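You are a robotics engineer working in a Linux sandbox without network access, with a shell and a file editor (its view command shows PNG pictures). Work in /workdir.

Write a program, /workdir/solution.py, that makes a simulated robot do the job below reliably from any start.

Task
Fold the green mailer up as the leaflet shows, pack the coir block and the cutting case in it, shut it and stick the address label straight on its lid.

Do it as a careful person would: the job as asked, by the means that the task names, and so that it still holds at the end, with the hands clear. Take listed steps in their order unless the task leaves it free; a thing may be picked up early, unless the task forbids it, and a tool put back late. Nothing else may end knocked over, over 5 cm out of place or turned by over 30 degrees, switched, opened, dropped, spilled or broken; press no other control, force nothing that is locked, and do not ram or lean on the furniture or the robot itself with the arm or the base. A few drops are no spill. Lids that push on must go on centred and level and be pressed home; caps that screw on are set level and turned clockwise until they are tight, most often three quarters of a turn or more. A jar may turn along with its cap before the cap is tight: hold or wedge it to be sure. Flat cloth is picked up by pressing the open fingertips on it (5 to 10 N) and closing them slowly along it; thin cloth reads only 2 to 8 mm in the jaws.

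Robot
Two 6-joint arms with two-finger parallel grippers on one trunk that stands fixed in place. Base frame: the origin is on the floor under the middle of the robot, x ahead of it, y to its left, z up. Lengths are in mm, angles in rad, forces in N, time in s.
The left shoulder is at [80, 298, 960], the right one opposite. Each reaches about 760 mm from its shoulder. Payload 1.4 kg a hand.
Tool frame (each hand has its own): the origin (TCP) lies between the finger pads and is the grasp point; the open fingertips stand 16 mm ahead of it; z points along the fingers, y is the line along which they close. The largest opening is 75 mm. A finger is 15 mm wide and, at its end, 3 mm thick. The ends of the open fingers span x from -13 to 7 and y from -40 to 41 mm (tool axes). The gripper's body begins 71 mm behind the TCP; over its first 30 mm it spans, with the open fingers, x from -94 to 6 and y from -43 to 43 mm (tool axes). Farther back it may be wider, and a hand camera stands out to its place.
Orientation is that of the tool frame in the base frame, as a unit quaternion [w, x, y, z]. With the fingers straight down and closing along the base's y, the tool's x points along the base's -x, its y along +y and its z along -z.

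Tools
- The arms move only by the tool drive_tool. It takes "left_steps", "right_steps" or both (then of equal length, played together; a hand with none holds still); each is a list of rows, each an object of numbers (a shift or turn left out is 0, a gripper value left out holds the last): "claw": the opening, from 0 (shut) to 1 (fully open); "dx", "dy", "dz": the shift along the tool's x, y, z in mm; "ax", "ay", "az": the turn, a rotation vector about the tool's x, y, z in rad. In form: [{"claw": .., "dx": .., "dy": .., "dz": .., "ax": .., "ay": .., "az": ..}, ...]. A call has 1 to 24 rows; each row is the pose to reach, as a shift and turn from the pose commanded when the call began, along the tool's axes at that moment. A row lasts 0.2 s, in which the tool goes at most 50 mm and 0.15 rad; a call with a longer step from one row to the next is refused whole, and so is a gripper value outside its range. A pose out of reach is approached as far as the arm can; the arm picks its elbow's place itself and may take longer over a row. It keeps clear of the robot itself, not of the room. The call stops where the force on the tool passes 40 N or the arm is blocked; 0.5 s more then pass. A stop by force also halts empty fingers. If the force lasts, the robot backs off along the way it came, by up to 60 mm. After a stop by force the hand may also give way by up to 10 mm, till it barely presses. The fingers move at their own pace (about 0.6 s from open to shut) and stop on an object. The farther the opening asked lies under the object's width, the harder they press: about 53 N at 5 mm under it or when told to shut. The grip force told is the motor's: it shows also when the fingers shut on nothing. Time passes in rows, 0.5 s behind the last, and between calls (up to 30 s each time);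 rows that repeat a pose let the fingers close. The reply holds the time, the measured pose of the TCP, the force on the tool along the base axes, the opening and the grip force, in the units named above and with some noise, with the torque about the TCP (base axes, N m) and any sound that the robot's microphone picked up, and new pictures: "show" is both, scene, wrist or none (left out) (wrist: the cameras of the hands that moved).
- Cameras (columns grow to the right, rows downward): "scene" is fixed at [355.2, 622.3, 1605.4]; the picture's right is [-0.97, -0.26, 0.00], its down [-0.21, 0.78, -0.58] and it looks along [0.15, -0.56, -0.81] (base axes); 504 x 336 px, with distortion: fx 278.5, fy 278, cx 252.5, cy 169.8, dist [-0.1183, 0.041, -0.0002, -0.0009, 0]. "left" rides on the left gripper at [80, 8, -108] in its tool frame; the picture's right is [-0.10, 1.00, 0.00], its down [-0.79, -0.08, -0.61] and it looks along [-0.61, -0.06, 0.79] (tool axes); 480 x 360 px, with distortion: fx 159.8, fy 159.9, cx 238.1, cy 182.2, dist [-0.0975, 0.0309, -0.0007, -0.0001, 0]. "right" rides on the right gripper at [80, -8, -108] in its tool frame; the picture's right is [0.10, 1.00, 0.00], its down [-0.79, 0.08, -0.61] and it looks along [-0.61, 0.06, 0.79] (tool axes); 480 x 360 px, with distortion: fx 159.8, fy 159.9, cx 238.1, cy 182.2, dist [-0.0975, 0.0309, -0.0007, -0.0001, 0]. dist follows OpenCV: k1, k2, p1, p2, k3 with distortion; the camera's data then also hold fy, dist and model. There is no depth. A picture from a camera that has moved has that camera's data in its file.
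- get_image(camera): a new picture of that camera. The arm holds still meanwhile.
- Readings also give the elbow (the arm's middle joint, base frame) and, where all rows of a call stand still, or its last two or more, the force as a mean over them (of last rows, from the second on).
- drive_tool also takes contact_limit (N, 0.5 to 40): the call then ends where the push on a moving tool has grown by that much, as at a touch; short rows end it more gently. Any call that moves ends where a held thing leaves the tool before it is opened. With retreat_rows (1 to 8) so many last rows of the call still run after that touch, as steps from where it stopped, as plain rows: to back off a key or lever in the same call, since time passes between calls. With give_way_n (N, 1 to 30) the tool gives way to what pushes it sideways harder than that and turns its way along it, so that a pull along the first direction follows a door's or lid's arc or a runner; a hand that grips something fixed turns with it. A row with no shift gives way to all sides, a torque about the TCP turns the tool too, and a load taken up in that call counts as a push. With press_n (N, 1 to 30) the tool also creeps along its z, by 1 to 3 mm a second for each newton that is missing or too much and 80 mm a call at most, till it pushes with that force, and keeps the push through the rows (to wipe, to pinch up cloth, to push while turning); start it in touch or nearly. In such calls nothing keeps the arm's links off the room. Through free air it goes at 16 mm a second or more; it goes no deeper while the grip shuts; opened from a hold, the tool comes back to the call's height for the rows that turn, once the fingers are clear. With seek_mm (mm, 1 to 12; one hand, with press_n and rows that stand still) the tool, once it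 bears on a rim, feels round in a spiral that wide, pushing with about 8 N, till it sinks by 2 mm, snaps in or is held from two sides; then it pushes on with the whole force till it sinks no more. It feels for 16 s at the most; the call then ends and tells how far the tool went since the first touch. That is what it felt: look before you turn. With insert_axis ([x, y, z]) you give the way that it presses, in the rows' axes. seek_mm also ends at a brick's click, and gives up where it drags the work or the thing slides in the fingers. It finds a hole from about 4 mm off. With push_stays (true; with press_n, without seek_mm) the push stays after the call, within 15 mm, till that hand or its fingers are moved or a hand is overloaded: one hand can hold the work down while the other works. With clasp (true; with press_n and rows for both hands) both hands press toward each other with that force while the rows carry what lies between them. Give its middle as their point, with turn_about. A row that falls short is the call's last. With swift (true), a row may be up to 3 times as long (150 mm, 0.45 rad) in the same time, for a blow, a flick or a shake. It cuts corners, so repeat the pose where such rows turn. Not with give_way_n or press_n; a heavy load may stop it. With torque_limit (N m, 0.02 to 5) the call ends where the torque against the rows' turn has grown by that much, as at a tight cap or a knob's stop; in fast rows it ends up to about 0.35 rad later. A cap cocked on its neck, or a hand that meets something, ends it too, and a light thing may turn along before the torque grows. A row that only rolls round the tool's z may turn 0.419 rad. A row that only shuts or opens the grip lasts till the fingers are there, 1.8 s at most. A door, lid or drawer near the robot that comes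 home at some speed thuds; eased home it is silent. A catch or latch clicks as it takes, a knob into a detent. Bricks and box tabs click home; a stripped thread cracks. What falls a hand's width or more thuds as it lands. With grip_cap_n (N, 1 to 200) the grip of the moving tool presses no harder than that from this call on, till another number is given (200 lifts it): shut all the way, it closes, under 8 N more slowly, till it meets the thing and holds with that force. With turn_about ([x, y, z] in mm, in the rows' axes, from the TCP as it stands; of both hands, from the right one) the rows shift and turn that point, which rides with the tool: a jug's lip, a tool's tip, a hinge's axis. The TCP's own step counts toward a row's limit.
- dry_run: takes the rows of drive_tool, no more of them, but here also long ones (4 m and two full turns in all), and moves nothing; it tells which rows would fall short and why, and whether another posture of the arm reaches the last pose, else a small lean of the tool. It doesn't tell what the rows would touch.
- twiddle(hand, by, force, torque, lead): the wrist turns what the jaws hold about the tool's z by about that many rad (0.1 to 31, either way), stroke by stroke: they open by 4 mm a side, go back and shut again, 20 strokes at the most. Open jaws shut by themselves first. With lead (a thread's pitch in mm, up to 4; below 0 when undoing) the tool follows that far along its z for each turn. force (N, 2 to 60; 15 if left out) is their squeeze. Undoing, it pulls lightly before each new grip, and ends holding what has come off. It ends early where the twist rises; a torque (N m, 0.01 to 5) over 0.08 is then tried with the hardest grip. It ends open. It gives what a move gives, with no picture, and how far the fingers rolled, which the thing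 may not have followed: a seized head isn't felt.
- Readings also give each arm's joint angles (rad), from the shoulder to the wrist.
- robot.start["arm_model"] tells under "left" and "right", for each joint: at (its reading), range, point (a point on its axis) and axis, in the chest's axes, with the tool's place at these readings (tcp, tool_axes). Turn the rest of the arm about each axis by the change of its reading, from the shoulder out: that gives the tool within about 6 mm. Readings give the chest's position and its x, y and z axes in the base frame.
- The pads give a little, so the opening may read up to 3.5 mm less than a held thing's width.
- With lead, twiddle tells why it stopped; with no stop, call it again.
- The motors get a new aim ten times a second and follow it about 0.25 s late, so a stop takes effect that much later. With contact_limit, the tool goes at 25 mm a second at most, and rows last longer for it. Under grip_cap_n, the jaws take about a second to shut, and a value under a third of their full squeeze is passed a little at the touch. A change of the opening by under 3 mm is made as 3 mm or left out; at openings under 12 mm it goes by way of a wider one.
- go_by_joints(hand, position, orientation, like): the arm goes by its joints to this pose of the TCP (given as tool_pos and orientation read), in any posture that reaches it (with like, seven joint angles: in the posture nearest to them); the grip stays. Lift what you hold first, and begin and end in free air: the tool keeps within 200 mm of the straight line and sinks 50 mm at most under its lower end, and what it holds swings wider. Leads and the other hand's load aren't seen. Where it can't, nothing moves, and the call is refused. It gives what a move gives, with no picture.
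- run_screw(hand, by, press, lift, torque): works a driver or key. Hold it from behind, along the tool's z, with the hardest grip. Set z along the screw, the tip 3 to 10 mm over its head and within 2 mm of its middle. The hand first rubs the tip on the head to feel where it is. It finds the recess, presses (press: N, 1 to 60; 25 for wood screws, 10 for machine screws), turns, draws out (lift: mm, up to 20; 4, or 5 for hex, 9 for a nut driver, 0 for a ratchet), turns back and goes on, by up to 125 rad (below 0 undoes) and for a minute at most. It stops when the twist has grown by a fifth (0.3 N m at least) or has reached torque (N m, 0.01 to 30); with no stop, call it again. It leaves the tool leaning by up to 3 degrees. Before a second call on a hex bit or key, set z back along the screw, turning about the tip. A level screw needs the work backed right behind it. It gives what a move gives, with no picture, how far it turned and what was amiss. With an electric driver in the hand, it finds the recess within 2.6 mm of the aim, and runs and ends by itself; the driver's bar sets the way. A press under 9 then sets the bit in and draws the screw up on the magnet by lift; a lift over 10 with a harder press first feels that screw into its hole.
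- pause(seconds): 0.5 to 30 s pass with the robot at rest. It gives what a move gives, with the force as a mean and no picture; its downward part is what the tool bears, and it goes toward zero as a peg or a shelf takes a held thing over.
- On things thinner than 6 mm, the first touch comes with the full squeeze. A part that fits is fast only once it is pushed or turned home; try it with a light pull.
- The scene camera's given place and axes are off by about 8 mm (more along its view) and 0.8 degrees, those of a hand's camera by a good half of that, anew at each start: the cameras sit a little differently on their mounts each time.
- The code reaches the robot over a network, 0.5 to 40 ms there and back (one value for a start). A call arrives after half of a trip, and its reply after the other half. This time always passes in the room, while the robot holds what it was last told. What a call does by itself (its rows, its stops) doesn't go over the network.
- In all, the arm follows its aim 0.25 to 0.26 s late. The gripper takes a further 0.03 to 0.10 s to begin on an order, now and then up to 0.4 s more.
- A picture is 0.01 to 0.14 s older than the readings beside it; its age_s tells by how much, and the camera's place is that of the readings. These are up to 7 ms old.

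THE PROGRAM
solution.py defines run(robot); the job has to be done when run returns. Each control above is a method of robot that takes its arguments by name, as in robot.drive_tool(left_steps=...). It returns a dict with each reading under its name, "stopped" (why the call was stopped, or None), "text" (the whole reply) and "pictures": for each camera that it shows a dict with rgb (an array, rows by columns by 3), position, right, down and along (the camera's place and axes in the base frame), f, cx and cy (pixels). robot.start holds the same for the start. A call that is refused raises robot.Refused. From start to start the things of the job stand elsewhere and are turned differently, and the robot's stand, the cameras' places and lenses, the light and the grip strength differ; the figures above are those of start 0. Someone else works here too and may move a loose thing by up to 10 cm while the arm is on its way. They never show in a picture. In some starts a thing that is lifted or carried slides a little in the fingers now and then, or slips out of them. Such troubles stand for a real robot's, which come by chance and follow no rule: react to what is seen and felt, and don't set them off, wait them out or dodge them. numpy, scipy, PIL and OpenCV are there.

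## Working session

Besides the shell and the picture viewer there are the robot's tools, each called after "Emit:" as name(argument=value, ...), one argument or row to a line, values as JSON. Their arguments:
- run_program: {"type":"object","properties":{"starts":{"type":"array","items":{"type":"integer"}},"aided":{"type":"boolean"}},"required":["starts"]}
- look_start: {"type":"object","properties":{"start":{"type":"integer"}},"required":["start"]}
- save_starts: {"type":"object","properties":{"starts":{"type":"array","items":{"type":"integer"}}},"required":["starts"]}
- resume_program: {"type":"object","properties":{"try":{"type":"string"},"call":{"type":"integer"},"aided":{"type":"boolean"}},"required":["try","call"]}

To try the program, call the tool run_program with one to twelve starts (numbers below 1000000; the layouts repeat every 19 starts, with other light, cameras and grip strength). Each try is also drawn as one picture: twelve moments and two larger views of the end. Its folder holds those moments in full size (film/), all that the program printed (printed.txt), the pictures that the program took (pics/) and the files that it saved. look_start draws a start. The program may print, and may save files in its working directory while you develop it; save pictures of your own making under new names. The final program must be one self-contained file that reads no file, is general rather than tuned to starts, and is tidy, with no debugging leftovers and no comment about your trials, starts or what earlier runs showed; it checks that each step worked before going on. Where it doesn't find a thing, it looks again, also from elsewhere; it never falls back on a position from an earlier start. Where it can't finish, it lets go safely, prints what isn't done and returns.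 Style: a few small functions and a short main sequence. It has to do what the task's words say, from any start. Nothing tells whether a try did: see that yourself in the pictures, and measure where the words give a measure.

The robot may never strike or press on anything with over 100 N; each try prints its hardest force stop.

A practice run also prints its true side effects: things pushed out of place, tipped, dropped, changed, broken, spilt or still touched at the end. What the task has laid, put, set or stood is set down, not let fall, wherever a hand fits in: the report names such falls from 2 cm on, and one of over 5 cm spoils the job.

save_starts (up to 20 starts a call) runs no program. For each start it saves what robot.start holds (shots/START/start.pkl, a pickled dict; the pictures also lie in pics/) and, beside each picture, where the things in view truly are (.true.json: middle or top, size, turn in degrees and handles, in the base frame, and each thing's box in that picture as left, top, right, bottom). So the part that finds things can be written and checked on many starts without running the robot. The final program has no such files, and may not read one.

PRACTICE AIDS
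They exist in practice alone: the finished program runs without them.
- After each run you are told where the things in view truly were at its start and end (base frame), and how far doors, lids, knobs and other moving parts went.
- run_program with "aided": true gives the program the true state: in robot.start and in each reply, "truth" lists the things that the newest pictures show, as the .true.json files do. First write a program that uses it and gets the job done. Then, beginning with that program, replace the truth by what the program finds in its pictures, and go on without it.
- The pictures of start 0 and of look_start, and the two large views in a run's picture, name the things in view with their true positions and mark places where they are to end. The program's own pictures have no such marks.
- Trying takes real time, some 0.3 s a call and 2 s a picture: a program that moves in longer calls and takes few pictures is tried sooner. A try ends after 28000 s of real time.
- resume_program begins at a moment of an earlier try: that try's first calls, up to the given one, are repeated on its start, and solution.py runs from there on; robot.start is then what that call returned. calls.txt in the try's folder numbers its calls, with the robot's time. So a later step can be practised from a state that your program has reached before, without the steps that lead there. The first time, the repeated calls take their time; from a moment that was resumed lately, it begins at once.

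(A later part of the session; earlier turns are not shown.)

Emit:
run_program(
  starts=[46,50,55,60,48,1,0,20,27,34,26,36],
  aided=true,
)

```text
start 46: the program ran to its end; ended at 407 s after 189 calls; force stops 0; side effects: swap box flap is still touched; swap box right side is still touched; swap box right inner is still touched; picture: runs/106_start46/film.png
truly, at the start (base frame, mm): green mailer middle [422.0, 158.0, 736.0], turned -81.0 degrees; coir block middle [365.0, 491.0, 743.0], turned 52.0 degrees; green mailer inside top [426.0, 158.0, 738.0], turned -81.0 degrees; cutting case middle [599.0, 391.0, 743.0], turned 122.0 degrees; address label middle [529.0, -189.0, 810.0], turned -125.0 degrees; green mailer right front ear middle [361.0, 32.0, 736.0], turned to -0.0 degrees (shut 90.0, open 0.0); green mailer left front ear middle [325.0, 259.0, 736.0], turned to -0.0 degrees (shut 90.0, open 0.0); green mailer left inner wall middle [392.0, 346.0, 736.0], turned to -0.0 degrees (shut 90.0, open 0.0); green mailer left wall top middle [397.0, 314.0, 736.0], turned to -0.0 degrees (shut 90.0, open 0.0); green mailer left outer wall middle [402.0, 282.0, 736.0], turned to -0.0 degrees (shut 90.0, open 0.0); green mailer front wall middle [342.0, 145.0, 736.0], turned to 0.0 degrees (shut 90.0, open 0.0); green mailer right wall top middle [447.0, 1.0, 736.0], turned to -0.0 degrees (shut 90.0, open 0.0); green mailer right outer wall middle [441.0, 34.0, 736.0], turned to -0.0 degrees (shut 90.0, open 0.0); green mailer right inner wall middle [452.0, -30.0, 736.0], turned to -0.0 degrees (shut 90.0, open 0.0); green mailer left back ear middle [482.0, 284.0, 736.0], turned to 0.0 degrees (shut 90.0, open 0.0); green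 mailer right back ear middle [518.0, 57.0, 736.0], turned to 0.0 degrees (shut 90.0, open 0.0)
truly, at the end (base frame, mm): green mailer middle [357.0, 218.0, 737.0], turned -57.0 degrees; coir block middle [365.0, 491.0, 743.0], turned 52.0 degrees; green mailer inside top [361.0, 220.0, 738.0], turned -57.0 degrees; cutting case middle [471.0, 493.0, 743.0], turned -90.0 degrees; address label middle [529.0, -189.0, 810.0], turned -125.0 degrees; green mailer right front ear middle [382.0, 124.0, 765.0], turned to 89.5 degrees (shut 90.0, open 0.0); green mailer right inner wall middle [405.0, 143.0, 767.0], turned to 91.6 degrees (shut 90.0, open 0.0); green mailer right outer wall middle [409.0, 137.0, 766.0], turned to 89.8 degrees (shut 90.0, open 0.0); green mailer right wall top middle [407.0, 140.0, 796.0], turned to 88.9 degrees (shut 90.0, open 0.0); green mailer right back ear middle [432.0, 156.0, 765.0], turned to 89.5 degrees (shut 90.0, open 0.0); green mailer tuck flap middle [395.0, 243.0, 921.0], turned to -1.3 degrees (shut 90.0, open 0.0); green mailer left lid wing middle [341.0, 334.0, 846.0], turned to 1.1 degrees (shut 90.0, open 0.0); green mailer right lid wing middle [456.0, 156.0, 846.0], turned to -1.1 degrees (shut 90.0, open 0.0); green mailer front wall middle [313.0, 190.0, 766.0], turned to 88.5 degrees (shut 90.0, open 0.0); green mailer lid middle [399.0, 245.0, 845.0], turned to 4.0 degrees (shut 90.0, open 0.0); green mailer back wall middle [401.0, 246.0, 766.0], turned to 89.5 degrees (shut 90.0, open 0.0)
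truly, parts that move: green mailer right front ear turns from 90 (shut) to 0 (open) degrees: -0 at the start, -29.7 to 150.9 on the way, 89.5 at the end; green mailer left front ear turns from 90 (shut) to 0 (open) degrees: -0 at the start, -29.7 to -0 on the way, -12.6 at the end; green mailer left inner wall turns from 90 (shut) to 0 (open) degrees: -0 at the start, -3.8 to 0.1 on the way, 0.1 at the end; green mailer left wall top turns from 90 (shut) to 0 (open) degrees: -0 at the start, -4.4 to 0.3 on the way, 0.3 at the end; green mailer left outer wall turns from 90 (shut) to 0 (open) degrees: -0 at the start, -5 to 2 on the way, 0.1 at the end; green mailer front wall turns from 90 (shut) to 0 (open) degrees: 0 at the start, 0 to 149.1 on the way, 88.5 at the end; green mailer right wall top turns from 90 (shut) to 0 (open) degrees: -0 at the start, -0.2 to 98.5 on the way, 88.9 at the end; green mailer right outer wall turns from 90 (shut) to 0 (open) degrees: -0 at the start, -0.3 to 90.4 on the way, 89.8 at the end

start 50: the program ran to its end; ended at 469 s after 226 calls; force stops 0; side effects: swap box flap is still touched; swap box right side is still touched; swap box right inner is still touched; picture: runs/106_start50/film.png
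truly, at the start (base frame, mm): green mailer middle [511.0, 2.0, 736.0], turned 100.0 degrees; coir block middle [403.0, 390.0, 743.0], turned -118.0 degrees; green mailer inside top [507.0, 1.0, 738.0], turned 100.0 degrees; cutting case middle [617.0, 352.0, 743.0], turned 128.0 degrees; address label middle [502.0, -316.0, 810.0], turned -115.0 degrees; green mailer left lid wing middle [371.0, -131.0, 736.0], turned to 0.0 degrees (shut 90.0, open 0.0); green mailer tuck flap middle [278.0, -40.0, 736.0], turned to -0.0 degrees (shut 90.0, open 0.0); green mailer lid middle [353.0, -26.0, 736.0], turned to -0.0 degrees (shut 90.0, open 0.0); green mailer right lid wing middle [334.0, 78.0, 736.0], turned to 0.0 degrees (shut 90.0, open 0.0); green mailer left back ear middle [453.0, -125.0, 736.0], turned to 0.0 degrees (shut 90.0, open 0.0); green mailer back wall middle [431.0, -12.0, 736.0], turned to -0.0 degrees (shut 90.0, open 0.0); green mailer right back ear middle [412.0, 101.0, 736.0], turned to 0.0 degrees (shut 90.0, open 0.0); green mailer right inner wall middle [477.0, 189.0, 736.0], turned to -0.0 degrees (shut 90.0, open 0.0); green mailer right wall top middle [483.0, 158.0, 736.0], turned to -0.0 degrees (shut 90.0, open 0.0); green mailer left outer wall middle [533.0, -122.0, 736.0], turned to -0.0 degrees (shut 90.0, open 0.0); green mailer right outer wall middle [489.0, 125.0, 736.0], turned to -0.0 degrees (shut 90.0, open 0.0)
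truly, at the end (base frame, mm): green mailer middle [416.0, 127.0, 737.0], turned -65.0 degrees; coir block middle [383.0, 496.0, 743.0], turned -90.0 degrees; green mailer inside top [419.0, 129.0, 738.0], turned -65.0 degrees; cutting case middle [481.0, 501.0, 743.0], turned -90.0 degrees; address label middle [502.0, -316.0, 810.0], turned -115.0 degrees; green mailer right front ear middle [428.0, 31.0, 765.0], turned to 89.5 degrees (shut 90.0, open 0.0); green mailer right inner wall middle [453.0, 46.0, 767.0], turned to 93.7 degrees (shut 90.0, open 0.0); green mailer right outer wall middle [456.0, 40.0, 766.0], turned to 89.7 degrees (shut 90.0, open 0.0); green mailer right wall top middle [455.0, 43.0, 796.0], turned to 86.9 degrees (shut 90.0, open 0.0); green mailer right back ear middle [481.0, 56.0, 765.0], turned to 89.5 degrees (shut 90.0, open 0.0); green mailer tuck flap middle [458.0, 147.0, 921.0], turned to 0.4 degrees (shut 90.0, open 0.0); green mailer left lid wing middle [416.0, 244.0, 846.0], turned to 0.9 degrees (shut 90.0, open 0.0); green mailer front wall middle [368.0, 105.0, 766.0], turned to 88.5 degrees (shut 90.0, open 0.0); green mailer lid middle [461.0, 148.0, 845.0], turned to 3.0 degrees (shut 90.0, open 0.0); green mailer right lid wing middle [506.0, 52.0, 846.0], turned to 1.2 degrees (shut 90.0, open 0.0); green mailer back wall middle [463.0, 149.0, 766.0], turned to 89.2 degrees (shut 90.0, open 0.0)
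truly, parts that move: green mailer left lid wing turns from 90 (shut) to 0 (open) degrees: 0 at the start, 0 to 1 on the way, 0.9 at the end; green mailer tuck flap turns from 90 (shut) to 0 (open) degrees: -0 at the start, -5.3 to 4.2 on the way, 0.4 at the end; green mailer lid turns from 90 (shut) to 0 (open) degrees: -0 at the start, -0.8 to 14.7 on the way, 3 at the end; green mailer right lid wing turns from 90 (shut) to 0 (open) degrees: 0 at the start, 0 to 1.3 on the way, 1.2 at the end; green mailer left back ear turns from 90 (shut) to 0 (open) degrees: 0 at the start, -1.1 to 0 on the way, -1.1 at the end; green mailer back wall turns from 90 (shut) to 0 (open) degrees: -0 at the start, -0 to 89.2 on the way, 89.2 at the end; green mailer right back ear turns from 90 (shut) to 0 (open) degrees: 0 at the start, -6.4 to 157 on the way, 89.5 at the end; green mailer right inner wall turns from 90 (shut) to 0 (open) degrees: -0 at the start, -0 to 111 on the way, 93.7 at the end

start 55: the program ran to its end; ended at 529 s after 251 calls; force stops 0; side effects: swap box flap is still touched; swap box right side is still touched; swap box right inner is still touched; picture: runs/106_start55/film.png
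truly, at the start (base frame, mm): green mailer middle [429.0, -65.0, 736.0], turned -75.0 degrees; coir block middle [443.0, 331.0, 743.0], turned 31.0 degrees; green mailer inside top [433.0, -64.0, 738.0], turned -75.0 degrees; cutting case middle [530.0, 200.0, 743.0], turned -46.0 degrees; address label middle [409.0, -416.0, 810.0], turned -103.0 degrees; green mailer left inner wall middle [379.0, 119.0, 736.0], turned to -0.0 degrees (shut 90.0, open 0.0); green mailer left wall top middle [388.0, 88.0, 736.0], turned to -0.0 degrees (shut 90.0, open 0.0); green mailer front wall middle [351.0, -86.0, 736.0], turned to 0.0 degrees (shut 90.0, open 0.0); green mailer left front ear middle [322.0, 25.0, 736.0], turned to -0.0 degrees (shut 90.0, open 0.0); green mailer left outer wall middle [396.0, 56.0, 736.0], turned to -0.0 degrees (shut 90.0, open 0.0); green mailer right front ear middle [382.0, -197.0, 736.0], turned to -0.0 degrees (shut 90.0, open 0.0); green mailer left back ear middle [476.0, 67.0, 736.0], turned to 0.0 degrees (shut 90.0, open 0.0); green mailer right outer wall middle [462.0, -186.0, 736.0], turned to -0.0 degrees (shut 90.0, open 0.0); green mailer right wall top middle [470.0, -218.0, 736.0], turned to -0.0 degrees (shut 90.0, open 0.0); green mailer right inner wall middle [479.0, -249.0, 736.0], turned to -0.0 degrees (shut 90.0, open 0.0); green mailer back wall middle [507.0, -44.0, 736.0], turned to -0.0 degrees (shut 90.0, open 0.0)
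truly, at the end (base frame, mm): green mailer middle [410.0, 126.0, 737.0], turned -65.0 degrees; green mailer inside top [414.0, 127.0, 738.0], turned -65.0 degrees; address label middle [409.0, -416.0, 810.0], turned -103.0 degrees; green mailer right front ear middle [422.0, 29.0, 765.0], turned to 89.5 degrees (shut 90.0, open 0.0); green mailer right inner wall middle [448.0, 44.0, 768.0], turned to 96.9 degrees (shut 90.0, open 0.0); green mailer right outer wall middle [450.0, 39.0, 766.0], turned to 89.8 degrees (shut 90.0, open 0.0); green mailer right wall top middle [449.0, 42.0, 796.0], turned to 83.5 degrees (shut 90.0, open 0.0); green mailer right back ear middle [476.0, 54.0, 765.0], turned to 89.5 degrees (shut 90.0, open 0.0); green mailer tuck flap middle [451.0, 145.0, 921.0], turned to -3.8 degrees (shut 90.0, open 0.0); green mailer left lid wing middle [411.0, 242.0, 845.0], turned to 1.1 degrees (shut 90.0, open 0.0); green mailer right lid wing middle [500.0, 50.0, 846.0], turned to -0.6 degrees (shut 90.0, open 0.0); green mailer front wall middle [363.0, 104.0, 766.0], turned to 88.2 degrees (shut 90.0, open 0.0); green mailer lid middle [455.0, 146.0, 845.0], turned to 6.1 degrees (shut 90.0, open 0.0); green mailer back wall middle [458.0, 148.0, 766.0], turned to 88.4 degrees (shut 90.0, open 0.0); green mailer left back ear middle [410.0, 252.0, 765.0], turned to -1.1 degrees (shut 90.0, open 0.0); green mailer left front ear middle [311.0, 206.0, 765.0], turned to -11.4 degrees (shut 90.0, open 0.0)
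truly, parts that move: green mailer left inner wall turns from 90 (shut) to 0 (open) degrees: -0 at the start, -2.9 to 0.1 on the way, -0.1 at the end; green mailer left wall top turns from 90 (shut) to 0 (open) degrees: -0 at the start, -4.7 to 0.1 on the way, 0.1 at the end; green mailer front wall turns from 90 (shut) to 0 (open) degrees: 0 at the start, 0 to 148.7 on the way, 88.2 at the end; green mailer left front ear turns from 90 (shut) to 0 (open) degrees: -0 at the start, -28 to -0 on the way, -11.4 at the end; green mailer left outer wall turns from 90 (shut) to 0 (open) degrees: -0 at the start, -5.6 to 1.5 on the way, 1.1 at the end; green mailer right front ear turns from 90 (shut) to 0 (open) degrees: -0 at the start, -28 to 157 on the way, 89.5 at the end; green mailer left back ear turns from 90 (shut) to 0 (open) degrees: 0 at the start, -1.2 to 0 on the way, -1.1 at the end; green mailer right outer wall turns from 90 (shut) to 0 (open) degrees: -0 at the start, -1.4 to 90.6 on the way, 89.8 at the end
fold_right_ears: the right ears did not stay in

start 60: the program ran to its end; ended at 446 s after 206 calls; force stops 0; side effects: swap box flap is still touched; swap box right side is still touched; swap box right inner is still touched; picture: runs/106_start60/film.png
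truly, at the start (base frame, mm): green mailer middle [493.0, 11.0, 736.0], turned -86.0 degrees; coir block middle [382.0, 246.0, 743.0], turned 113.0 degrees; green mailer inside top [497.0, 12.0, 738.0], turned -86.0 degrees; cutting case middle [548.0, 414.0, 743.0], turned -24.0 degrees; address label middle [489.0, -334.0, 810.0], turned -73.0 degrees; green mailer right front ear middle [422.0, -109.0, 736.0], turned to -0.0 degrees (shut 90.0, open 0.0); green mailer left front ear middle [405.0, 120.0, 736.0], turned to -0.0 degrees (shut 90.0, open 0.0); green mailer front wall middle [412.0, 5.0, 736.0], turned to 0.0 degrees (shut 90.0, open 0.0); green mailer left wall top middle [481.0, 169.0, 736.0], turned to -0.0 degrees (shut 90.0, open 0.0); green mailer left inner wall middle [479.0, 201.0, 736.0], turned to -0.0 degrees (shut 90.0, open 0.0); green mailer left outer wall middle [483.0, 136.0, 736.0], turned to -0.0 degrees (shut 90.0, open 0.0); green mailer right outer wall middle [502.0, -114.0, 736.0], turned to -0.0 degrees (shut 90.0, open 0.0); green mailer right wall top middle [504.0, -147.0, 736.0], turned to -0.0 degrees (shut 90.0, open 0.0); green mailer right inner wall middle [507.0, -179.0, 736.0], turned to -0.0 degrees (shut 90.0, open 0.0); green mailer left back ear middle [563.0, 132.0, 736.0], turned to 0.0 degrees (shut 90.0, open 0.0); green mailer right back ear middle [580.0, -97.0, 736.0], turned to 0.0 degrees (shut 90.0, open 0.0)
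truly, at the end (base frame, mm): green mailer middle [408.0, 137.0, 737.0], turned -65.0 degrees; coir block middle [371.0, 504.0, 743.0], turned -90.0 degrees; cutting case middle [468.0, 503.0, 743.0], turned 90.0 degrees; address label middle [489.0, -334.0, 810.0], turned -73.0 degrees; green mailer right front ear middle [420.0, 41.0, 765.0], turned to 89.5 degrees (shut 90.0, open 0.0); green mailer right inner wall middle [446.0, 56.0, 767.0], turned to 89.9 degrees (shut 90.0, open 0.0); green mailer right outer wall middle [448.0, 50.0, 766.0], turned to 89.7 degrees (shut 90.0, open 0.0); green mailer right wall top middle [447.0, 53.0, 795.0], turned to 90.6 degrees (shut 90.0, open 0.0); green mailer right back ear middle [473.0, 66.0, 765.0], turned to 89.5 degrees (shut 90.0, open 0.0); green mailer tuck flap middle [449.0, 156.0, 921.0], turned to -2.3 degrees (shut 90.0, open 0.0); green mailer left lid wing middle [407.0, 254.0, 846.0], turned to 1.1 degrees (shut 90.0, open 0.0); green mailer right lid wing middle [497.0, 62.0, 846.0], turned to 0.8 degrees (shut 90.0, open 0.0); green mailer front wall middle [360.0, 115.0, 766.0], turned to 88.5 degrees (shut 90.0, open 0.0); green mailer lid middle [452.0, 158.0, 845.0], turned to 3.9 degrees (shut 90.0, open 0.0); green mailer back wall middle [455.0, 159.0, 766.0], turned to 89.6 degrees (shut 90.0, open 0.0); green mailer left back ear middle [406.0, 263.0, 765.0], turned to -1.2 degrees (shut 90.0, open 0.0)
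truly, parts that move: green mailer right front ear turns from 90 (shut) to 0 (open) degrees: -0 at the start, -31.9 to 150.5 on the way, 89.5 at the end; green mailer left front ear turns from 90 (shut) to 0 (open) degrees: -0 at the start, -31.9 to -0 on the way, -13.8 at the end; green mailer front wall turns from 90 (shut) to 0 (open) degrees: 0 at the start, 0 to 149.6 on the way, 88.5 at the end; green mailer left wall top turns from 90 (shut) to 0 (open) degrees: -0 at the start, -3.5 to 0.1 on the way, 0.1 at the end; green mailer left inner wall turns from 90 (shut) to 0 (open) degrees: -0 at the start, -2 to 0.1 on the way, -0.1 at the end; green mailer left outer wall turns from 90 (shut) to 0 (open) degrees: -0 at the start, -5.3 to 2 on the way, 0.3 at the end; green mailer right outer wall turns from 90 (shut) to 0 (open) degrees: -0 at the start, -2.6 to 90.4 on the way, 89.7 at the end; green mailer right wall top turns from 90 (shut) to 0 (open) degrees: -0 at the start, -0.2 to 98.3 on the way, 90.6 at the end

start 48: the program ran to its end; ended at 783 s after 361 calls; force stops 0; side effects: none; picture: runs/106_start48/film.png
truly, at the start (base frame, mm): green mailer middle [379.0, 11.0, 736.0], turned -122.0 degrees; coir block middle [319.0, 303.0, 743.0], turned 48.0 degrees; green mailer inside top [382.0, 9.0, 738.0], turned -122.0 degrees; cutting case middle [476.0, 376.0, 743.0], turned 69.0 degrees; address label middle [463.0, -340.0, 810.0], turned -95.0 degrees; green mailer left front ear middle [371.0, 151.0, 736.0], turned to -0.0 degrees (shut 90.0, open 0.0); green mailer left wall top middle [462.0, 146.0, 736.0], turned to -0.0 degrees (shut 90.0, open 0.0); green mailer left outer wall middle [445.0,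 118.0, 736.0], turned to -0.0 degrees (shut 90.0, open 0.0); green mailer left inner wall middle [479.0, 173.0, 736.0], turned to -0.0 degrees (shut 90.0, open 0.0); green mailer front wall middle [310.0, 54.0, 736.0], turned to 0.0 degrees (shut 90.0, open 0.0); green mailer left back ear middle [507.0, 68.0, 736.0], turned to 0.0 degrees (shut 90.0, open 0.0); label feeder middle [511.0, -344.0, 772.0], turned -95.0 degrees; green mailer right front ear middle [251.0, -45.0, 736.0], turned to -0.0 degrees (shut 90.0, open 0.0); green mailer back wall middle [448.0, -31.0, 736.0], turned to -0.0 degrees (shut 90.0, open 0.0); green mailer right inner wall middle [279.0, -151.0, 736.0], turned to 0.0 degrees (shut 90.0, open 0.0); green mailer right outer wall middle [313.0, -95.0, 736.0], turned to -0.0 degrees (shut 90.0, open 0.0)
truly, at the end (base frame, mm): green mailer middle [421.0, 139.0, 736.0], turned -65.0 degrees; coir block middle [370.0, 506.0, 743.0], turned 92.0 degrees; green mailer inside top [425.0, 140.0, 738.0], turned -65.0 degrees; cutting case middle [470.0, 504.0, 743.0], turned 88.0 degrees; address label middle [463.0, -340.0, 810.0], turned -95.0 degrees; green mailer left lid wing middle [430.0, 260.0, 845.0], turned to 1.0 degrees (shut 90.0, open 0.0); green mailer left inner wall middle [340.0, 311.0, 737.0], turned to -0.0 degrees (shut 90.0, open 0.0); green mailer left back ear middle [422.0, 266.0, 764.0], turned to -1.0 degrees (shut 90.0, open 0.0); green mailer left wall top middle [353.0, 282.0, 737.0], turned to 0.1 degrees (shut 90.0, open 0.0); green mailer left front ear middle [320.0, 217.0, 764.0], turned to -12.1 degrees (shut 90.0, open 0.0); green mailer tuck flap middle [478.0, 166.0, 921.0], turned to -1.3 degrees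 (shut 90.0, open 0.0); label feeder middle [511.0, -344.0, 772.0], turned -95.0 degrees; green mailer left outer wall middle [367.0, 252.0, 737.0], turned to 0.1 degrees (shut 90.0, open 0.0); green mailer lid middle [476.0, 165.0, 845.0], turned to 5.2 degrees (shut 90.0, open 0.0); green mailer back wall middle [471.0, 162.0, 766.0], turned to 83.0 degrees (shut 90.0, open 0.0); green mailer front wall middle [373.0, 116.0, 766.0], turned to 86.7 degrees (shut 90.0, open 0.0)
truly, parts that move: green mailer left front ear turns from 90 (shut) to 0 (open) degrees: -0 at the start, -28.9 to -0 on the way, -12.1 at the end; green mailer left wall top turns from 90 (shut) to 0 (open) degrees: -0 at the start, -5.3 to 0.1 on the way, 0.1 at the end; green mailer left outer wall turns from 90 (shut) to 0 (open) degrees: -0 at the start, -6.1 to 2 on the way, 0.1 at the end; green mailer left inner wall turns from 90 (shut) to 0 (open) degrees: -0 at the start, -2.7 to -0 on the way, -0 at the end; green mailer front wall turns from 90 (shut) to 0 (open) degrees: 0 at the start, 0 to 149 on the way, 86.7 at the end; green mailer left back ear turns from 90 (shut) to 0 (open) degrees: 0 at the start, -1.1 to 0 on the way, -1 at the end; green mailer right front ear turns from 90 (shut) to 0 (open) degrees: -0 at the start, -28.9 to 157.5 on the way, 94.4 at the end; green mailer back wall turns from 90 (shut) to 0 (open) degrees: -0 at the start, -0.1 to 85.6 on the way, 83 at the end
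fold_right_ears: the right ears did not stay in
fold_right_ears: the right ears did not stay in
fold_right_ears: the right ears did not stay in
fold_right_ears: the right ears did not stay in
fold_right_ears: the right ears did not stay in
GAVE UP fold_right_ears

start 1: the program ran to its end; ended at 532 s after 260 calls; force stops 0; side effects: swap box flap is still touched; swap box right side is still touched; swap box right inner is still touched; picture: runs/106_start1/film.png
truly, at the start (base frame, mm): green mailer middle [459.0, 185.0, 736.0], turned -107.0 degrees; coir block middle [328.0, 377.0, 743.0], turned 101.0 degrees; green mailer inside top [463.0, 184.0, 738.0], turned -107.0 degrees; cutting case middle [597.0, 492.0, 743.0], turned -92.0 degrees; address label middle [519.0, -181.0, 810.0], turned -115.0 degrees; green mailer right front ear middle [350.0, 98.0, 736.0], turned to -0.0 degrees (shut 90.0, open 0.0); green mailer right inner wall middle [404.0, 3.0, 736.0], turned to -0.0 degrees (shut 90.0, open 0.0); green mailer right wall top middle [413.0, 33.0, 736.0], turned to -0.0 degrees (shut 90.0, open 0.0); green mailer right outer wall middle [423.0, 65.0, 736.0], turned to -0.0 degrees (shut 90.0, open 0.0); green mailer front wall middle [382.0, 208.0, 736.0], turned to 0.0 degrees (shut 90.0, open 0.0); green mailer left front ear middle [417.0, 318.0, 736.0], turned to -0.0 degrees (shut 90.0, open 0.0); green mailer right back ear middle [502.0, 52.0, 736.0], turned to 0.0 degrees (shut 90.0, open 0.0); green mailer left outer wall middle [496.0, 305.0, 736.0], turned to -0.0 degrees (shut 90.0, open 0.0); green mailer left wall top middle [505.0, 336.0, 736.0], turned to -0.0 degrees (shut 90.0, open 0.0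); green mailer left inner wall middle [515.0, 367.0, 736.0], turned to -0.0 degrees (shut 90.0, open 0.0); green mailer back wall middle [537.0, 161.0, 736.0], turned to -0.0 degrees (shut 90.0, open 0.0)
truly, at the end (base frame, mm): green mailer middle [362.0, 220.0, 737.0], turned -58.0 degrees; green mailer inside top [365.0, 222.0, 738.0], turned -58.0 degrees; address label middle [519.0, -181.0, 810.0], turned -115.0 degrees; green mailer right front ear middle [385.0, 126.0, 765.0], turned to 89.4 degrees (shut 90.0, open 0.0); green mailer right inner wall middle [409.0, 144.0, 767.0], turned to 90.2 degrees (shut 90.0, open 0.0); green mailer right outer wall middle [412.0, 139.0, 766.0], turned to 89.6 degrees (shut 90.0, open 0.0); green mailer right wall top middle [411.0, 142.0, 796.0], turned to 90.3 degrees (shut 90.0, open 0.0); green mailer right back ear middle [435.0, 157.0, 765.0], turned to 89.4 degrees (shut 90.0, open 0.0); green mailer tuck flap middle [399.0, 244.0, 921.0], turned to -2.4 degrees (shut 90.0, open 0.0); green mailer left lid wing middle [347.0, 336.0, 845.0], turned to 1.1 degrees (shut 90.0, open 0.0); green mailer right lid wing middle [459.0, 156.0, 845.0], turned to 1.3 degrees (shut 90.0, open 0.0); green mailer front wall middle [317.0, 193.0, 766.0], turned to 88.5 degrees (shut 90.0, open 0.0); green mailer lid middle [403.0, 246.0, 845.0], turned to 5.0 degrees (shut 90.0, open 0.0); green mailer back wall middle [406.0, 248.0, 766.0], turned to 89.4 degrees (shut 90.0, open 0.0); green mailer left back ear middle [346.0, 345.0, 765.0], turned to -1.1 degrees (shut 90.0, open 0.0); green mailer left front ear middle [253.0, 287.0, 765.0], turned to -13.5 degrees (shut 90.0, open 0.0)
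truly, parts that move: green mailer right front ear turns from 90 (shut) to 0 (open) degrees: -0 at the start, -31.9 to 151.2 on the way, 89.4 at the end; green mailer right inner wall turns from 90 (shut) to 0 (open) degrees: -0 at the start, -0.2 to 110.8 on the way, 90.2 at the end; green mailer right wall top turns from 90 (shut) to 0 (open) degrees: -0 at the start, -0.4 to 98.9 on the way, 90.3 at the end; green mailer right outer wall turns from 90 (shut) to 0 (open) degrees: -0 at the start, -0.4 to 90.4 on the way, 89.6 at the end; green mailer front wall turns from 90 (shut) to 0 (open) degrees: 0 at the start, 0 to 149.7 on the way, 88.5 at the end; green mailer left front ear turns from 90 (shut) to 0 (open) degrees: -0 at the start, -31.9 to 0.1 on the way, -13.5 at the end; green mailer right back ear turns from 90 (shut) to 0 (open) degrees: 0 at the start, -5.6 to 157.4 on the way, 89.4 at the end; green mailer left outer wall turns from 90 (shut) to 0 (open) degrees: -0 at the start, -5.1 to 2.4 on the way, -0 at the end
fold_back: stopped in row 3 (right hand): the arm was blocked (hand on something outside); the commanded pose is now the measured one
fold_back: stopped in row 3 (right hand): the arm was blocked (hand on something outside); the commanded pose is now the measured one

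start 0: the program ran to its end; ended at 584 s after 279 calls; force stops 0; side effects: swap box flap is still touched; swap box right side is still touched; swap box right inner is still touched; picture: runs/106_start0/film.png
truly, at the start (base frame, mm): green mailer middle [463.0, 121.0, 736.0], turned -82.0 degrees; coir block middle [461.0, 426.0, 743.0], turned -86.0 degrees; green mailer inside top [467.0, 121.0, 738.0], turned -82.0 degrees; cutting case middle [566.0, 416.0, 743.0], turned 76.0 degrees; address label middle [530.0, -239.0, 810.0], turned -115.0 degrees; green mailer right front ear middle [399.0, -3.0, 736.0], turned to -0.0 degrees (shut 90.0, open 0.0); green mailer front wall middle [383.0, 110.0, 736.0], turned to 0.0 degrees (shut 90.0, open 0.0); green mailer right outer wall middle [480.0, -3.0, 736.0], turned to -0.0 degrees (shut 90.0, open 0.0); green mailer left front ear middle [369.0, 224.0, 736.0], turned to -0.0 degrees (shut 90.0, open 0.0); green mailer right wall top middle [484.0, -36.0, 736.0], turned to -0.0 degrees (shut 90.0, open 0.0); green mailer right inner wall middle [488.0, -68.0, 736.0], turned to -0.0 degrees (shut 90.0, open 0.0); green mailer left wall top middle [442.0, 278.0, 736.0], turned to -0.0 degrees (shut 90.0, open 0.0); green mailer left inner wall middle [438.0, 310.0, 736.0], turned to -0.0 degrees (shut 90.0, open 0.0); green mailer left outer wall middle [446.0, 245.0, 736.0], turned to -0.0 degrees (shut 90.0, open 0.0); green mailer right back ear middle [557.0, 18.0, 736.0], turned to 0.0 degrees (shut 90.0, open 0.0); green mailer left back ear middle [527.0, 245.0, 736.0], turned to 0.0 degrees (shut 90.0, open 0.0)
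truly, at the end (base frame, mm): green mailer middle [414.0, 177.0, 737.0], turned -62.0 degrees; coir block middle [482.0, 505.0, 743.0], turned 90.0 degrees; green mailer inside top [417.0, 179.0, 738.0], turned -62.0 degrees; cutting case middle [383.0, 502.0, 743.0], turned -90.0 degrees; address label middle [530.0, -239.0, 810.0], turned -115.0 degrees; green mailer right front ear middle [432.0, 81.0, 766.0], turned to 89.4 degrees (shut 90.0, open 0.0); green mailer right inner wall middle [456.0, 98.0, 767.0], turned to 92.0 degrees (shut 90.0, open 0.0); green mailer right outer wall middle [460.0, 92.0, 766.0], turned to 89.6 degrees (shut 90.0, open 0.0); green mailer right wall top middle [458.0, 95.0, 796.0], turned to 88.5 degrees (shut 90.0, open 0.0); green mailer right back ear middle [484.0, 109.0, 765.0], turned to 89.4 degrees (shut 90.0, open 0.0); green mailer tuck flap middle [455.0, 199.0, 921.0], turned to -1.9 degrees (shut 90.0, open 0.0); green mailer left lid wing middle [407.0, 294.0, 846.0], turned to 0.9 degrees (shut 90.0, open 0.0); green mailer front wall middle [368.0, 152.0, 766.0], turned to 88.5 degrees (shut 90.0, open 0.0); green mailer right lid wing middle [508.0, 107.0, 846.0], turned to 1.1 degrees (shut 90.0, open 0.0); green mailer lid middle [458.0, 201.0, 845.0], turned to 4.7 degrees (shut 90.0, open 0.0); green mailer back wall middle [460.0, 202.0, 766.0], turned to 88.9 degrees (shut 90.0, open 0.0)
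truly, parts that move: green mailer right front ear turns from 90 (shut) to 0 (open) degrees: -0 at the start, -30.3 to 158.4 on the way, 89.4 at the end; green mailer front wall turns from 90 (shut) to 0 (open) degrees: 0 at the start, 0 to 149.2 on the way, 88.5 at the end; green mailer right outer wall turns from 90 (shut) to 0 (open) degrees: -0 at the start, -0.2 to 90.5 on the way, 89.6 at the end; green mailer left front ear turns from 90 (shut) to 0 (open) degrees: -0 at the start, -30.3 to -0 on the way, -13 at the end; green mailer right wall top turns from 90 (shut) to 0 (open) degrees: -0 at the start, -0.2 to 98.7 on the way, 88.5 at the end; green mailer right inner wall turns from 90 (shut) to 0 (open) degrees: -0 at the start, -0 to 111.4 on the way, 92 at the end; green mailer left wall top turns from 90 (shut) to 0 (open) degrees: -0 at the start, -4.4 to -0 on the way, -0.3 at the end; green mailer left inner wall turns from 90 (shut) to 0 (open) degrees: -0 at the start, -4.3 to -0 on the way, -0.4 at the end
crease_walls: a pose was out of reach
fold_right_ears: the right ears did not stay in

start 20: the program ran to its end; ended at 781 s after 370 calls; force stops 0; side effects: swap box flap is still touched; swap box right side is still touched; swap box right inner is still touched; picture: runs/106_start20/film.png
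truly, at the start (base frame, mm): green mailer middle [459.0, 185.0, 736.0], turned -107.0 degrees; coir block middle [328.0, 377.0, 743.0], turned 101.0 degrees; green mailer inside top [463.0, 184.0, 738.0], turned -107.0 degrees; cutting case middle [597.0, 492.0, 743.0], turned -92.0 degrees; address label middle [519.0, -181.0, 810.0], turned -115.0 degrees; green mailer right front ear middle [350.0, 98.0, 736.0], turned to -0.0 degrees (shut 90.0, open 0.0); green mailer right inner wall middle [404.0, 3.0, 736.0], turned to -0.0 degrees (shut 90.0, open 0.0); green mailer right wall top middle [413.0, 33.0, 736.0], turned to -0.0 degrees (shut 90.0, open 0.0); green mailer right outer wall middle [423.0, 65.0, 736.0], turned to -0.0 degrees (shut 90.0, open 0.0); green mailer front wall middle [382.0, 208.0, 736.0], turned to 0.0 degrees (shut 90.0, open 0.0); green mailer left front ear middle [417.0, 318.0, 736.0], turned to -0.0 degrees (shut 90.0, open 0.0); green mailer right back ear middle [502.0, 52.0, 736.0], turned to 0.0 degrees (shut 90.0, open 0.0); green mailer left outer wall middle [496.0, 305.0, 736.0], turned to -0.0 degrees (shut 90.0, open 0.0); green mailer left wall top middle [505.0, 336.0, 736.0], turned to -0.0 degrees (shut 90.0, open 0.0); green mailer left inner wall middle [515.0, 367.0, 736.0], turned to -0.0 degrees (shut 90.0, open 0.0); green mailer back wall middle [537.0, 161.0, 736.0], turned to -0.0 degrees (shut 90.0, open 0.0)
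truly, at the end (base frame, mm): green mailer middle [370.0, 215.0, 737.0], turned -58.0 degrees; green mailer inside top [374.0, 218.0, 738.0], turned -58.0 degrees; address label middle [519.0, -181.0, 810.0], turned -115.0 degrees; green mailer right front ear middle [394.0, 121.0, 765.0], turned to 89.5 degrees (shut 90.0, open 0.0); green mailer right inner wall middle [418.0, 140.0, 767.0], turned to 91.7 degrees (shut 90.0, open 0.0); green mailer right outer wall middle [421.0, 134.0, 766.0], turned to 89.7 degrees (shut 90.0, open 0.0); green mailer right wall top middle [419.0, 137.0, 796.0], turned to 88.8 degrees (shut 90.0, open 0.0); green mailer right back ear middle [443.0, 152.0, 764.0], turned to 89.5 degrees (shut 90.0, open 0.0); green mailer tuck flap middle [407.0, 239.0, 921.0], turned to -1.5 degrees (shut 90.0, open 0.0); green mailer left lid wing middle [354.0, 330.0, 846.0], turned to 1.1 degrees (shut 90.0, open 0.0); green mailer front wall middle [326.0, 188.0, 766.0], turned to 88.5 degrees (shut 90.0, open 0.0); green mailer right lid wing middle [466.0, 150.0, 846.0], turned to 0.8 degrees (shut 90.0, open 0.0); green mailer lid middle [411.0, 241.0, 845.0], turned to 2.1 degrees (shut 90.0, open 0.0); green mailer back wall middle [414.0, 242.0, 766.0], turned to 91.2 degrees (shut 90.0, open 0.0); green mailer left back ear middle [353.0, 340.0, 765.0], turned to -1.1 degrees (shut 90.0, open 0.0); green mailer left front ear middle [261.0, 282.0, 764.0], turned to -14.2 degrees (shut 90.0, open 0.0)
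truly, parts that move: green mailer right front ear turns from 90 (shut) to 0 (open) degrees: -0 at the start, -33.3 to 156.2 on the way, 89.5 at the end; green mailer right inner wall turns from 90 (shut) to 0 (open) degrees: -0 at the start, -0.2 to 110.8 on the way, 91.7 at the end; green mailer right wall top turns from 90 (shut) to 0 (open) degrees: -0 at the start, -0.4 to 98.7 on the way, 88.8 at the end; green mailer right outer wall turns from 90 (shut) to 0 (open) degrees: -0 at the start, -0.3 to 90.5 on the way, 89.7 at the end; green mailer front wall turns from 90 (shut) to 0 (open) degrees: 0 at the start, 0 to 149.9 on the way, 88.5 at the end; green mailer left front ear turns from 90 (shut) to 0 (open) degrees: -0 at the start, -33.3 to 0.1 on the way, -14.2 at the end; green mailer right back ear turns from 90 (shut) to 0 (open) degrees: 0 at the start, -6 to 161.6 on the way, 89.5 at the end; green mailer left outer wall turns from 90 (shut) to 0 (open) degrees: -0 at the start, -5.2 to 2.6 on the way, 0 at the end
fold_back: stopped in row 3 (right hand): the arm was blocked (hand on something outside); the commanded pose is now the measured one
fold_back: stopped in row 3 (right hand): the arm was blocked (hand on something outside); the commanded pose is now the measured one
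fold_back: stopped in row 3 (right hand): the arm was blocked (hand on something outside); the commanded pose is now the measured one
fold_right_ears: the right ears did not stay in
fold_right_ears: the right ears did not stay in

start 27: the program ran to its end; ended at 694 s after 322 calls; force stops 0; side effects: swap box flap is still touched; swap box right side is still touched; swap box right inner is still touched; picture: runs/106_start27/film.png
truly, at the start (base frame, mm): green mailer middle [422.0, 158.0, 736.0], turned -81.0 degrees; coir block middle [365.0, 491.0, 743.0], turned 52.0 degrees; green mailer inside top [426.0, 158.0, 738.0], turned -81.0 degrees; cutting case middle [599.0, 391.0, 743.0], turned 122.0 degrees; address label middle [529.0, -189.0, 810.0], turned -125.0 degrees; green mailer left front ear middle [325.0, 259.0, 736.0], turned to -0.0 degrees (shut 90.0, open 0.0); green mailer left wall top middle [397.0, 314.0, 736.0], turned to -0.0 degrees (shut 90.0, open 0.0); green mailer right front ear middle [361.0, 32.0, 736.0], turned to -0.0 degrees (shut 90.0, open 0.0); green mailer left inner wall middle [392.0, 346.0, 736.0], turned to -0.0 degrees (shut 90.0, open 0.0); green mailer left outer wall middle [402.0, 282.0, 736.0], turned to -0.0 degrees (shut 90.0, open 0.0); green mailer front wall middle [342.0, 145.0, 736.0], turned to 0.0 degrees (shut 90.0, open 0.0); green mailer right wall top middle [447.0, 1.0, 736.0], turned to -0.0 degrees (shut 90.0, open 0.0); green mailer right inner wall middle [452.0, -30.0, 736.0], turned to -0.0 degrees (shut 90.0, open 0.0); green mailer right outer wall middle [441.0, 34.0, 736.0], turned to -0.0 degrees (shut 90.0, open 0.0); green mailer left back ear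 middle [482.0, 284.0, 736.0], turned to 0.0 degrees (shut 90.0, open 0.0); green mailer back wall middle [502.0, 170.0, 736.0], turned to -0.0 degrees (shut 90.0, open 0.0)
truly, at the end (base frame, mm): green mailer middle [357.0, 223.0, 737.0], turned -58.0 degrees; coir block middle [365.0, 491.0, 743.0], turned 52.0 degrees; green mailer inside top [360.0, 225.0, 738.0], turned -58.0 degrees; cutting case middle [471.0, 489.0, 743.0], turned -89.0 degrees; address label middle [529.0, -189.0, 810.0], turned -125.0 degrees; green mailer right front ear middle [381.0, 129.0, 765.0], turned to 89.4 degrees (shut 90.0, open 0.0); green mailer right inner wall middle [404.0, 147.0, 767.0], turned to 90.2 degrees (shut 90.0, open 0.0); green mailer right outer wall middle [408.0, 142.0, 766.0], turned to 89.6 degrees (shut 90.0, open 0.0); green mailer right wall top middle [406.0, 145.0, 796.0], turned to 90.3 degrees (shut 90.0, open 0.0); green mailer right back ear middle [430.0, 160.0, 764.0], turned to 89.5 degrees (shut 90.0, open 0.0); green mailer tuck flap middle [393.0, 246.0, 921.0], turned to -2.0 degrees (shut 90.0, open 0.0); green mailer left lid wing middle [340.0, 338.0, 845.0], turned to 1.0 degrees (shut 90.0, open 0.0); green mailer front wall middle [312.0, 195.0, 766.0], turned to 88.5 degrees (shut 90.0, open 0.0); green mailer lid middle [397.0, 248.0, 845.0], turned to 3.5 degrees (shut 90.0, open 0.0); green mailer right lid wing middle [453.0, 159.0, 846.0], turned to -0.9 degrees (shut 90.0, open 0.0); green mailer back wall middle [400.0, 250.0, 766.0], turned to 90.7 degrees (shut 90.0, open 0.0)
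truly, parts that move: green mailer left front ear turns from 90 (shut) to 0 (open) degrees: -0 at the start, -31.5 to -0 on the way, -13.5 at the end; green mailer left wall top turns from 90 (shut) to 0 (open) degrees: -0 at the start, -4.9 to 0.2 on the way, 0.2 at the end; green mailer right front ear turns from 90 (shut) to 0 (open) degrees: -0 at the start, -31.5 to 156.9 on the way, 89.4 at the end; green mailer left inner wall turns from 90 (shut) to 0 (open) degrees: -0 at the start, -3.2 to 0.1 on the way, 0 at the end; green mailer left outer wall turns from 90 (shut) to 0 (open) degrees: -0 at the start, -5.1 to 1.7 on the way, 0 at the end; green mailer front wall turns from 90 (shut) to 0 (open) degrees: 0 at the start, 0 to 149.5 on the way, 88.5 at the end; green mailer right wall top turns from 90 (shut) to 0 (open) degrees: -0 at the start, -0.2 to 98.6 on the way, 90.3 at the end; green mailer right inner wall turns from 90 (shut) to 0 (open) degrees: -0 at the start, -0 to 110.8 on the way, 90.2 at the end
fold_right_ears: the right ears did not stay in
fold_right_ears: the right ears did not stay in
fold_right_ears: the right ears did not stay in

start 34: the program ran to its end; ended at 682 s after 321 calls; force stops 0; side effects: swap box flap is still touched; swap box right side is still touched; swap box right inner is still touched; picture: runs/106_start34/film.png
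truly, at the start (base frame, mm): green mailer middle [359.0, 78.0, 736.0], turned -86.0 degrees; coir block middle [344.0, 369.0, 743.0], turned 162.0 degrees; green mailer inside top [363.0, 78.0, 738.0], turned -86.0 degrees; cutting case middle [474.0, 422.0, 743.0], turned -11.0 degrees; address label middle [342.0, -303.0, 810.0], turned -108.0 degrees; green mailer right front ear middle [288.0, -42.0, 736.0], turned to -0.0 degrees (shut 90.0, open 0.0); green mailer left inner wall middle [345.0, 268.0, 736.0], turned to -0.0 degrees (shut 90.0, open 0.0); green mailer left wall top middle [347.0, 236.0, 736.0], turned to -0.0 degrees (shut 90.0, open 0.0); green mailer front wall middle [278.0, 72.0, 736.0], turned to 0.0 degrees (shut 90.0, open 0.0); green mailer left front ear middle [271.0, 187.0, 736.0], turned to -0.0 degrees (shut 90.0, open 0.0); green mailer right outer wall middle [368.0, -47.0, 736.0], turned to -0.0 degrees (shut 90.0, open 0.0); green mailer left outer wall middle [350.0, 203.0, 736.0], turned to -0.0 degrees (shut 90.0, open 0.0); green mailer right wall top middle [371.0, -80.0, 736.0], turned to -0.0 degrees (shut 90.0, open 0.0); green mailer right inner wall middle [373.0, -112.0, 736.0], turned to -0.0 degrees (shut 90.0, open 0.0); green mailer left back ear middle [430.0, 199.0, 736.0], turned to 0.0 degrees (shut 90.0, open 0.0); green mailer right back ear middle [447.0, -31.0, 736.0], turned to 0.0 degrees (shut 90.0, open 0.0)
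truly, at the end (base frame, mm): green mailer middle [420.0, 136.0, 737.0], turned -65.0 degrees; coir block middle [372.0, 501.0, 743.0], turned -90.0 degrees; green mailer inside top [423.0, 138.0, 738.0], turned -65.0 degrees; cutting case middle [470.0, 501.0, 743.0], turned 90.0 degrees; address label middle [342.0, -303.0, 810.0], turned -108.0 degrees; green mailer right front ear middle [431.0, 40.0, 765.0], turned to 89.4 degrees (shut 90.0, open 0.0); green mailer right inner wall middle [457.0, 55.0, 767.0], turned to 93.3 degrees (shut 90.0, open 0.0); green mailer right outer wall middle [460.0, 49.0, 766.0], turned to 89.6 degrees (shut 90.0, open 0.0); green mailer right wall top middle [458.0, 52.0, 796.0], turned to 87.2 degrees (shut 90.0, open 0.0); green mailer right back ear middle [484.0, 64.0, 765.0], turned to 89.4 degrees (shut 90.0, open 0.0); green mailer tuck flap middle [459.0, 154.0, 921.0], turned to -2.9 degrees (shut 90.0, open 0.0); green mailer left lid wing middle [418.0, 252.0, 845.0], turned to 1.2 degrees (shut 90.0, open 0.0); green mailer right lid wing middle [507.0, 59.0, 846.0], turned to 1.0 degrees (shut 90.0, open 0.0); green mailer front wall middle [372.0, 114.0, 766.0], turned to 88.5 degrees (shut 90.0, open 0.0); green mailer lid middle [463.0, 156.0, 845.0], turned to 4.1 degrees (shut 90.0, open 0.0); green mailer back wall middle [466.0, 158.0, 766.0], turned to 90.3 degrees (shut 90.0, open 0.0)
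truly, parts that move: green mailer right front ear turns from 90 (shut) to 0 (open) degrees: -0 at the start, -29.5 to 156.5 on the way, 89.4 at the end; green mailer left inner wall turns from 90 (shut) to 0 (open) degrees: -0 at the start, -2.7 to 0.1 on the way, 0.1 at the end; green mailer left wall top turns from 90 (shut) to 0 (open) degrees: -0 at the start, -3.2 to 0.3 on the way, 0.3 at the end; green mailer front wall turns from 90 (shut) to 0 (open) degrees: 0 at the start, 0 to 149.1 on the way, 88.5 at the end; green mailer left front ear turns from 90 (shut) to 0 (open) degrees: -0 at the start, -29.5 to -0 on the way, -12.2 at the end; green mailer right outer wall turns from 90 (shut) to 0 (open) degrees: -0 at the start, -0.6 to 90.6 on the way, 89.6 at the end; green mailer left outer wall turns from 90 (shut) to 0 (open) degrees: -0 at the start, -5.5 to 2 on the way, 0.1 at the end; green mailer right wall top turns from 90 (shut) to 0 (open) degrees: -0 at the start, -0.1 to 98.3 on the way, 87.2 at the end
fold_right_ears: the right ears did not stay in
fold_right_ears: the right ears did not stay in
fold_right_ears: the right ears did not stay in

start 26: the program ran to its end; ended at 421 s after 199 calls; force stops 0; side effects: swap box flap is still touched; swap box right side is still touched; swap box right inner is still touched; picture: runs/106_start26/film.png
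truly, at the start (base frame, mm): green mailer middle [480.0, 72.0, 736.0], turned -80.0 degrees; coir block middle [536.0, 462.0, 743.0], turned 24.0 degrees; green mailer inside top [484.0, 72.0, 738.0], turned -80.0 degrees; cutting case middle [569.0, 329.0, 743.0], turned 177.0 degrees; address label middle [472.0, -315.0, 810.0], turned -74.0 degrees; green mailer left front ear middle [382.0, 171.0, 736.0], turned to -0.0 degrees (shut 90.0, open 0.0); green mailer left wall top middle [453.0, 228.0, 736.0], turned to -0.0 degrees (shut 90.0, open 0.0); green mailer left inner wall middle [448.0, 259.0, 736.0], turned to -0.0 degrees (shut 90.0, open 0.0); green mailer right front ear middle [421.0, -55.0, 736.0], turned to -0.0 degrees (shut 90.0, open 0.0); green mailer left outer wall middle [459.0, 195.0, 736.0], turned to -0.0 degrees (shut 90.0, open 0.0); green mailer front wall middle [401.0, 58.0, 736.0], turned to -0.0 degrees (shut 90.0, open 0.0); green mailer right outer wall middle [502.0, -52.0, 736.0], turned to -0.0 degrees (shut 90.0, open 0.0); green mailer left back ear middle [539.0, 198.0, 736.0], turned to 0.0 degrees (shut 90.0, open 0.0); green mailer right wall top middle [507.0, -84.0, 736.0], turned to -0.0 degrees (shut 90.0, open 0.0); green mailer right inner wall middle [513.0, -116.0, 736.0], turned to -0.0 degrees (shut 90.0, open 0.0); green mailer back wall middle [560.0, 85.0, 736.0], turned to -0.0 degrees (shut 90.0, open 0.0)
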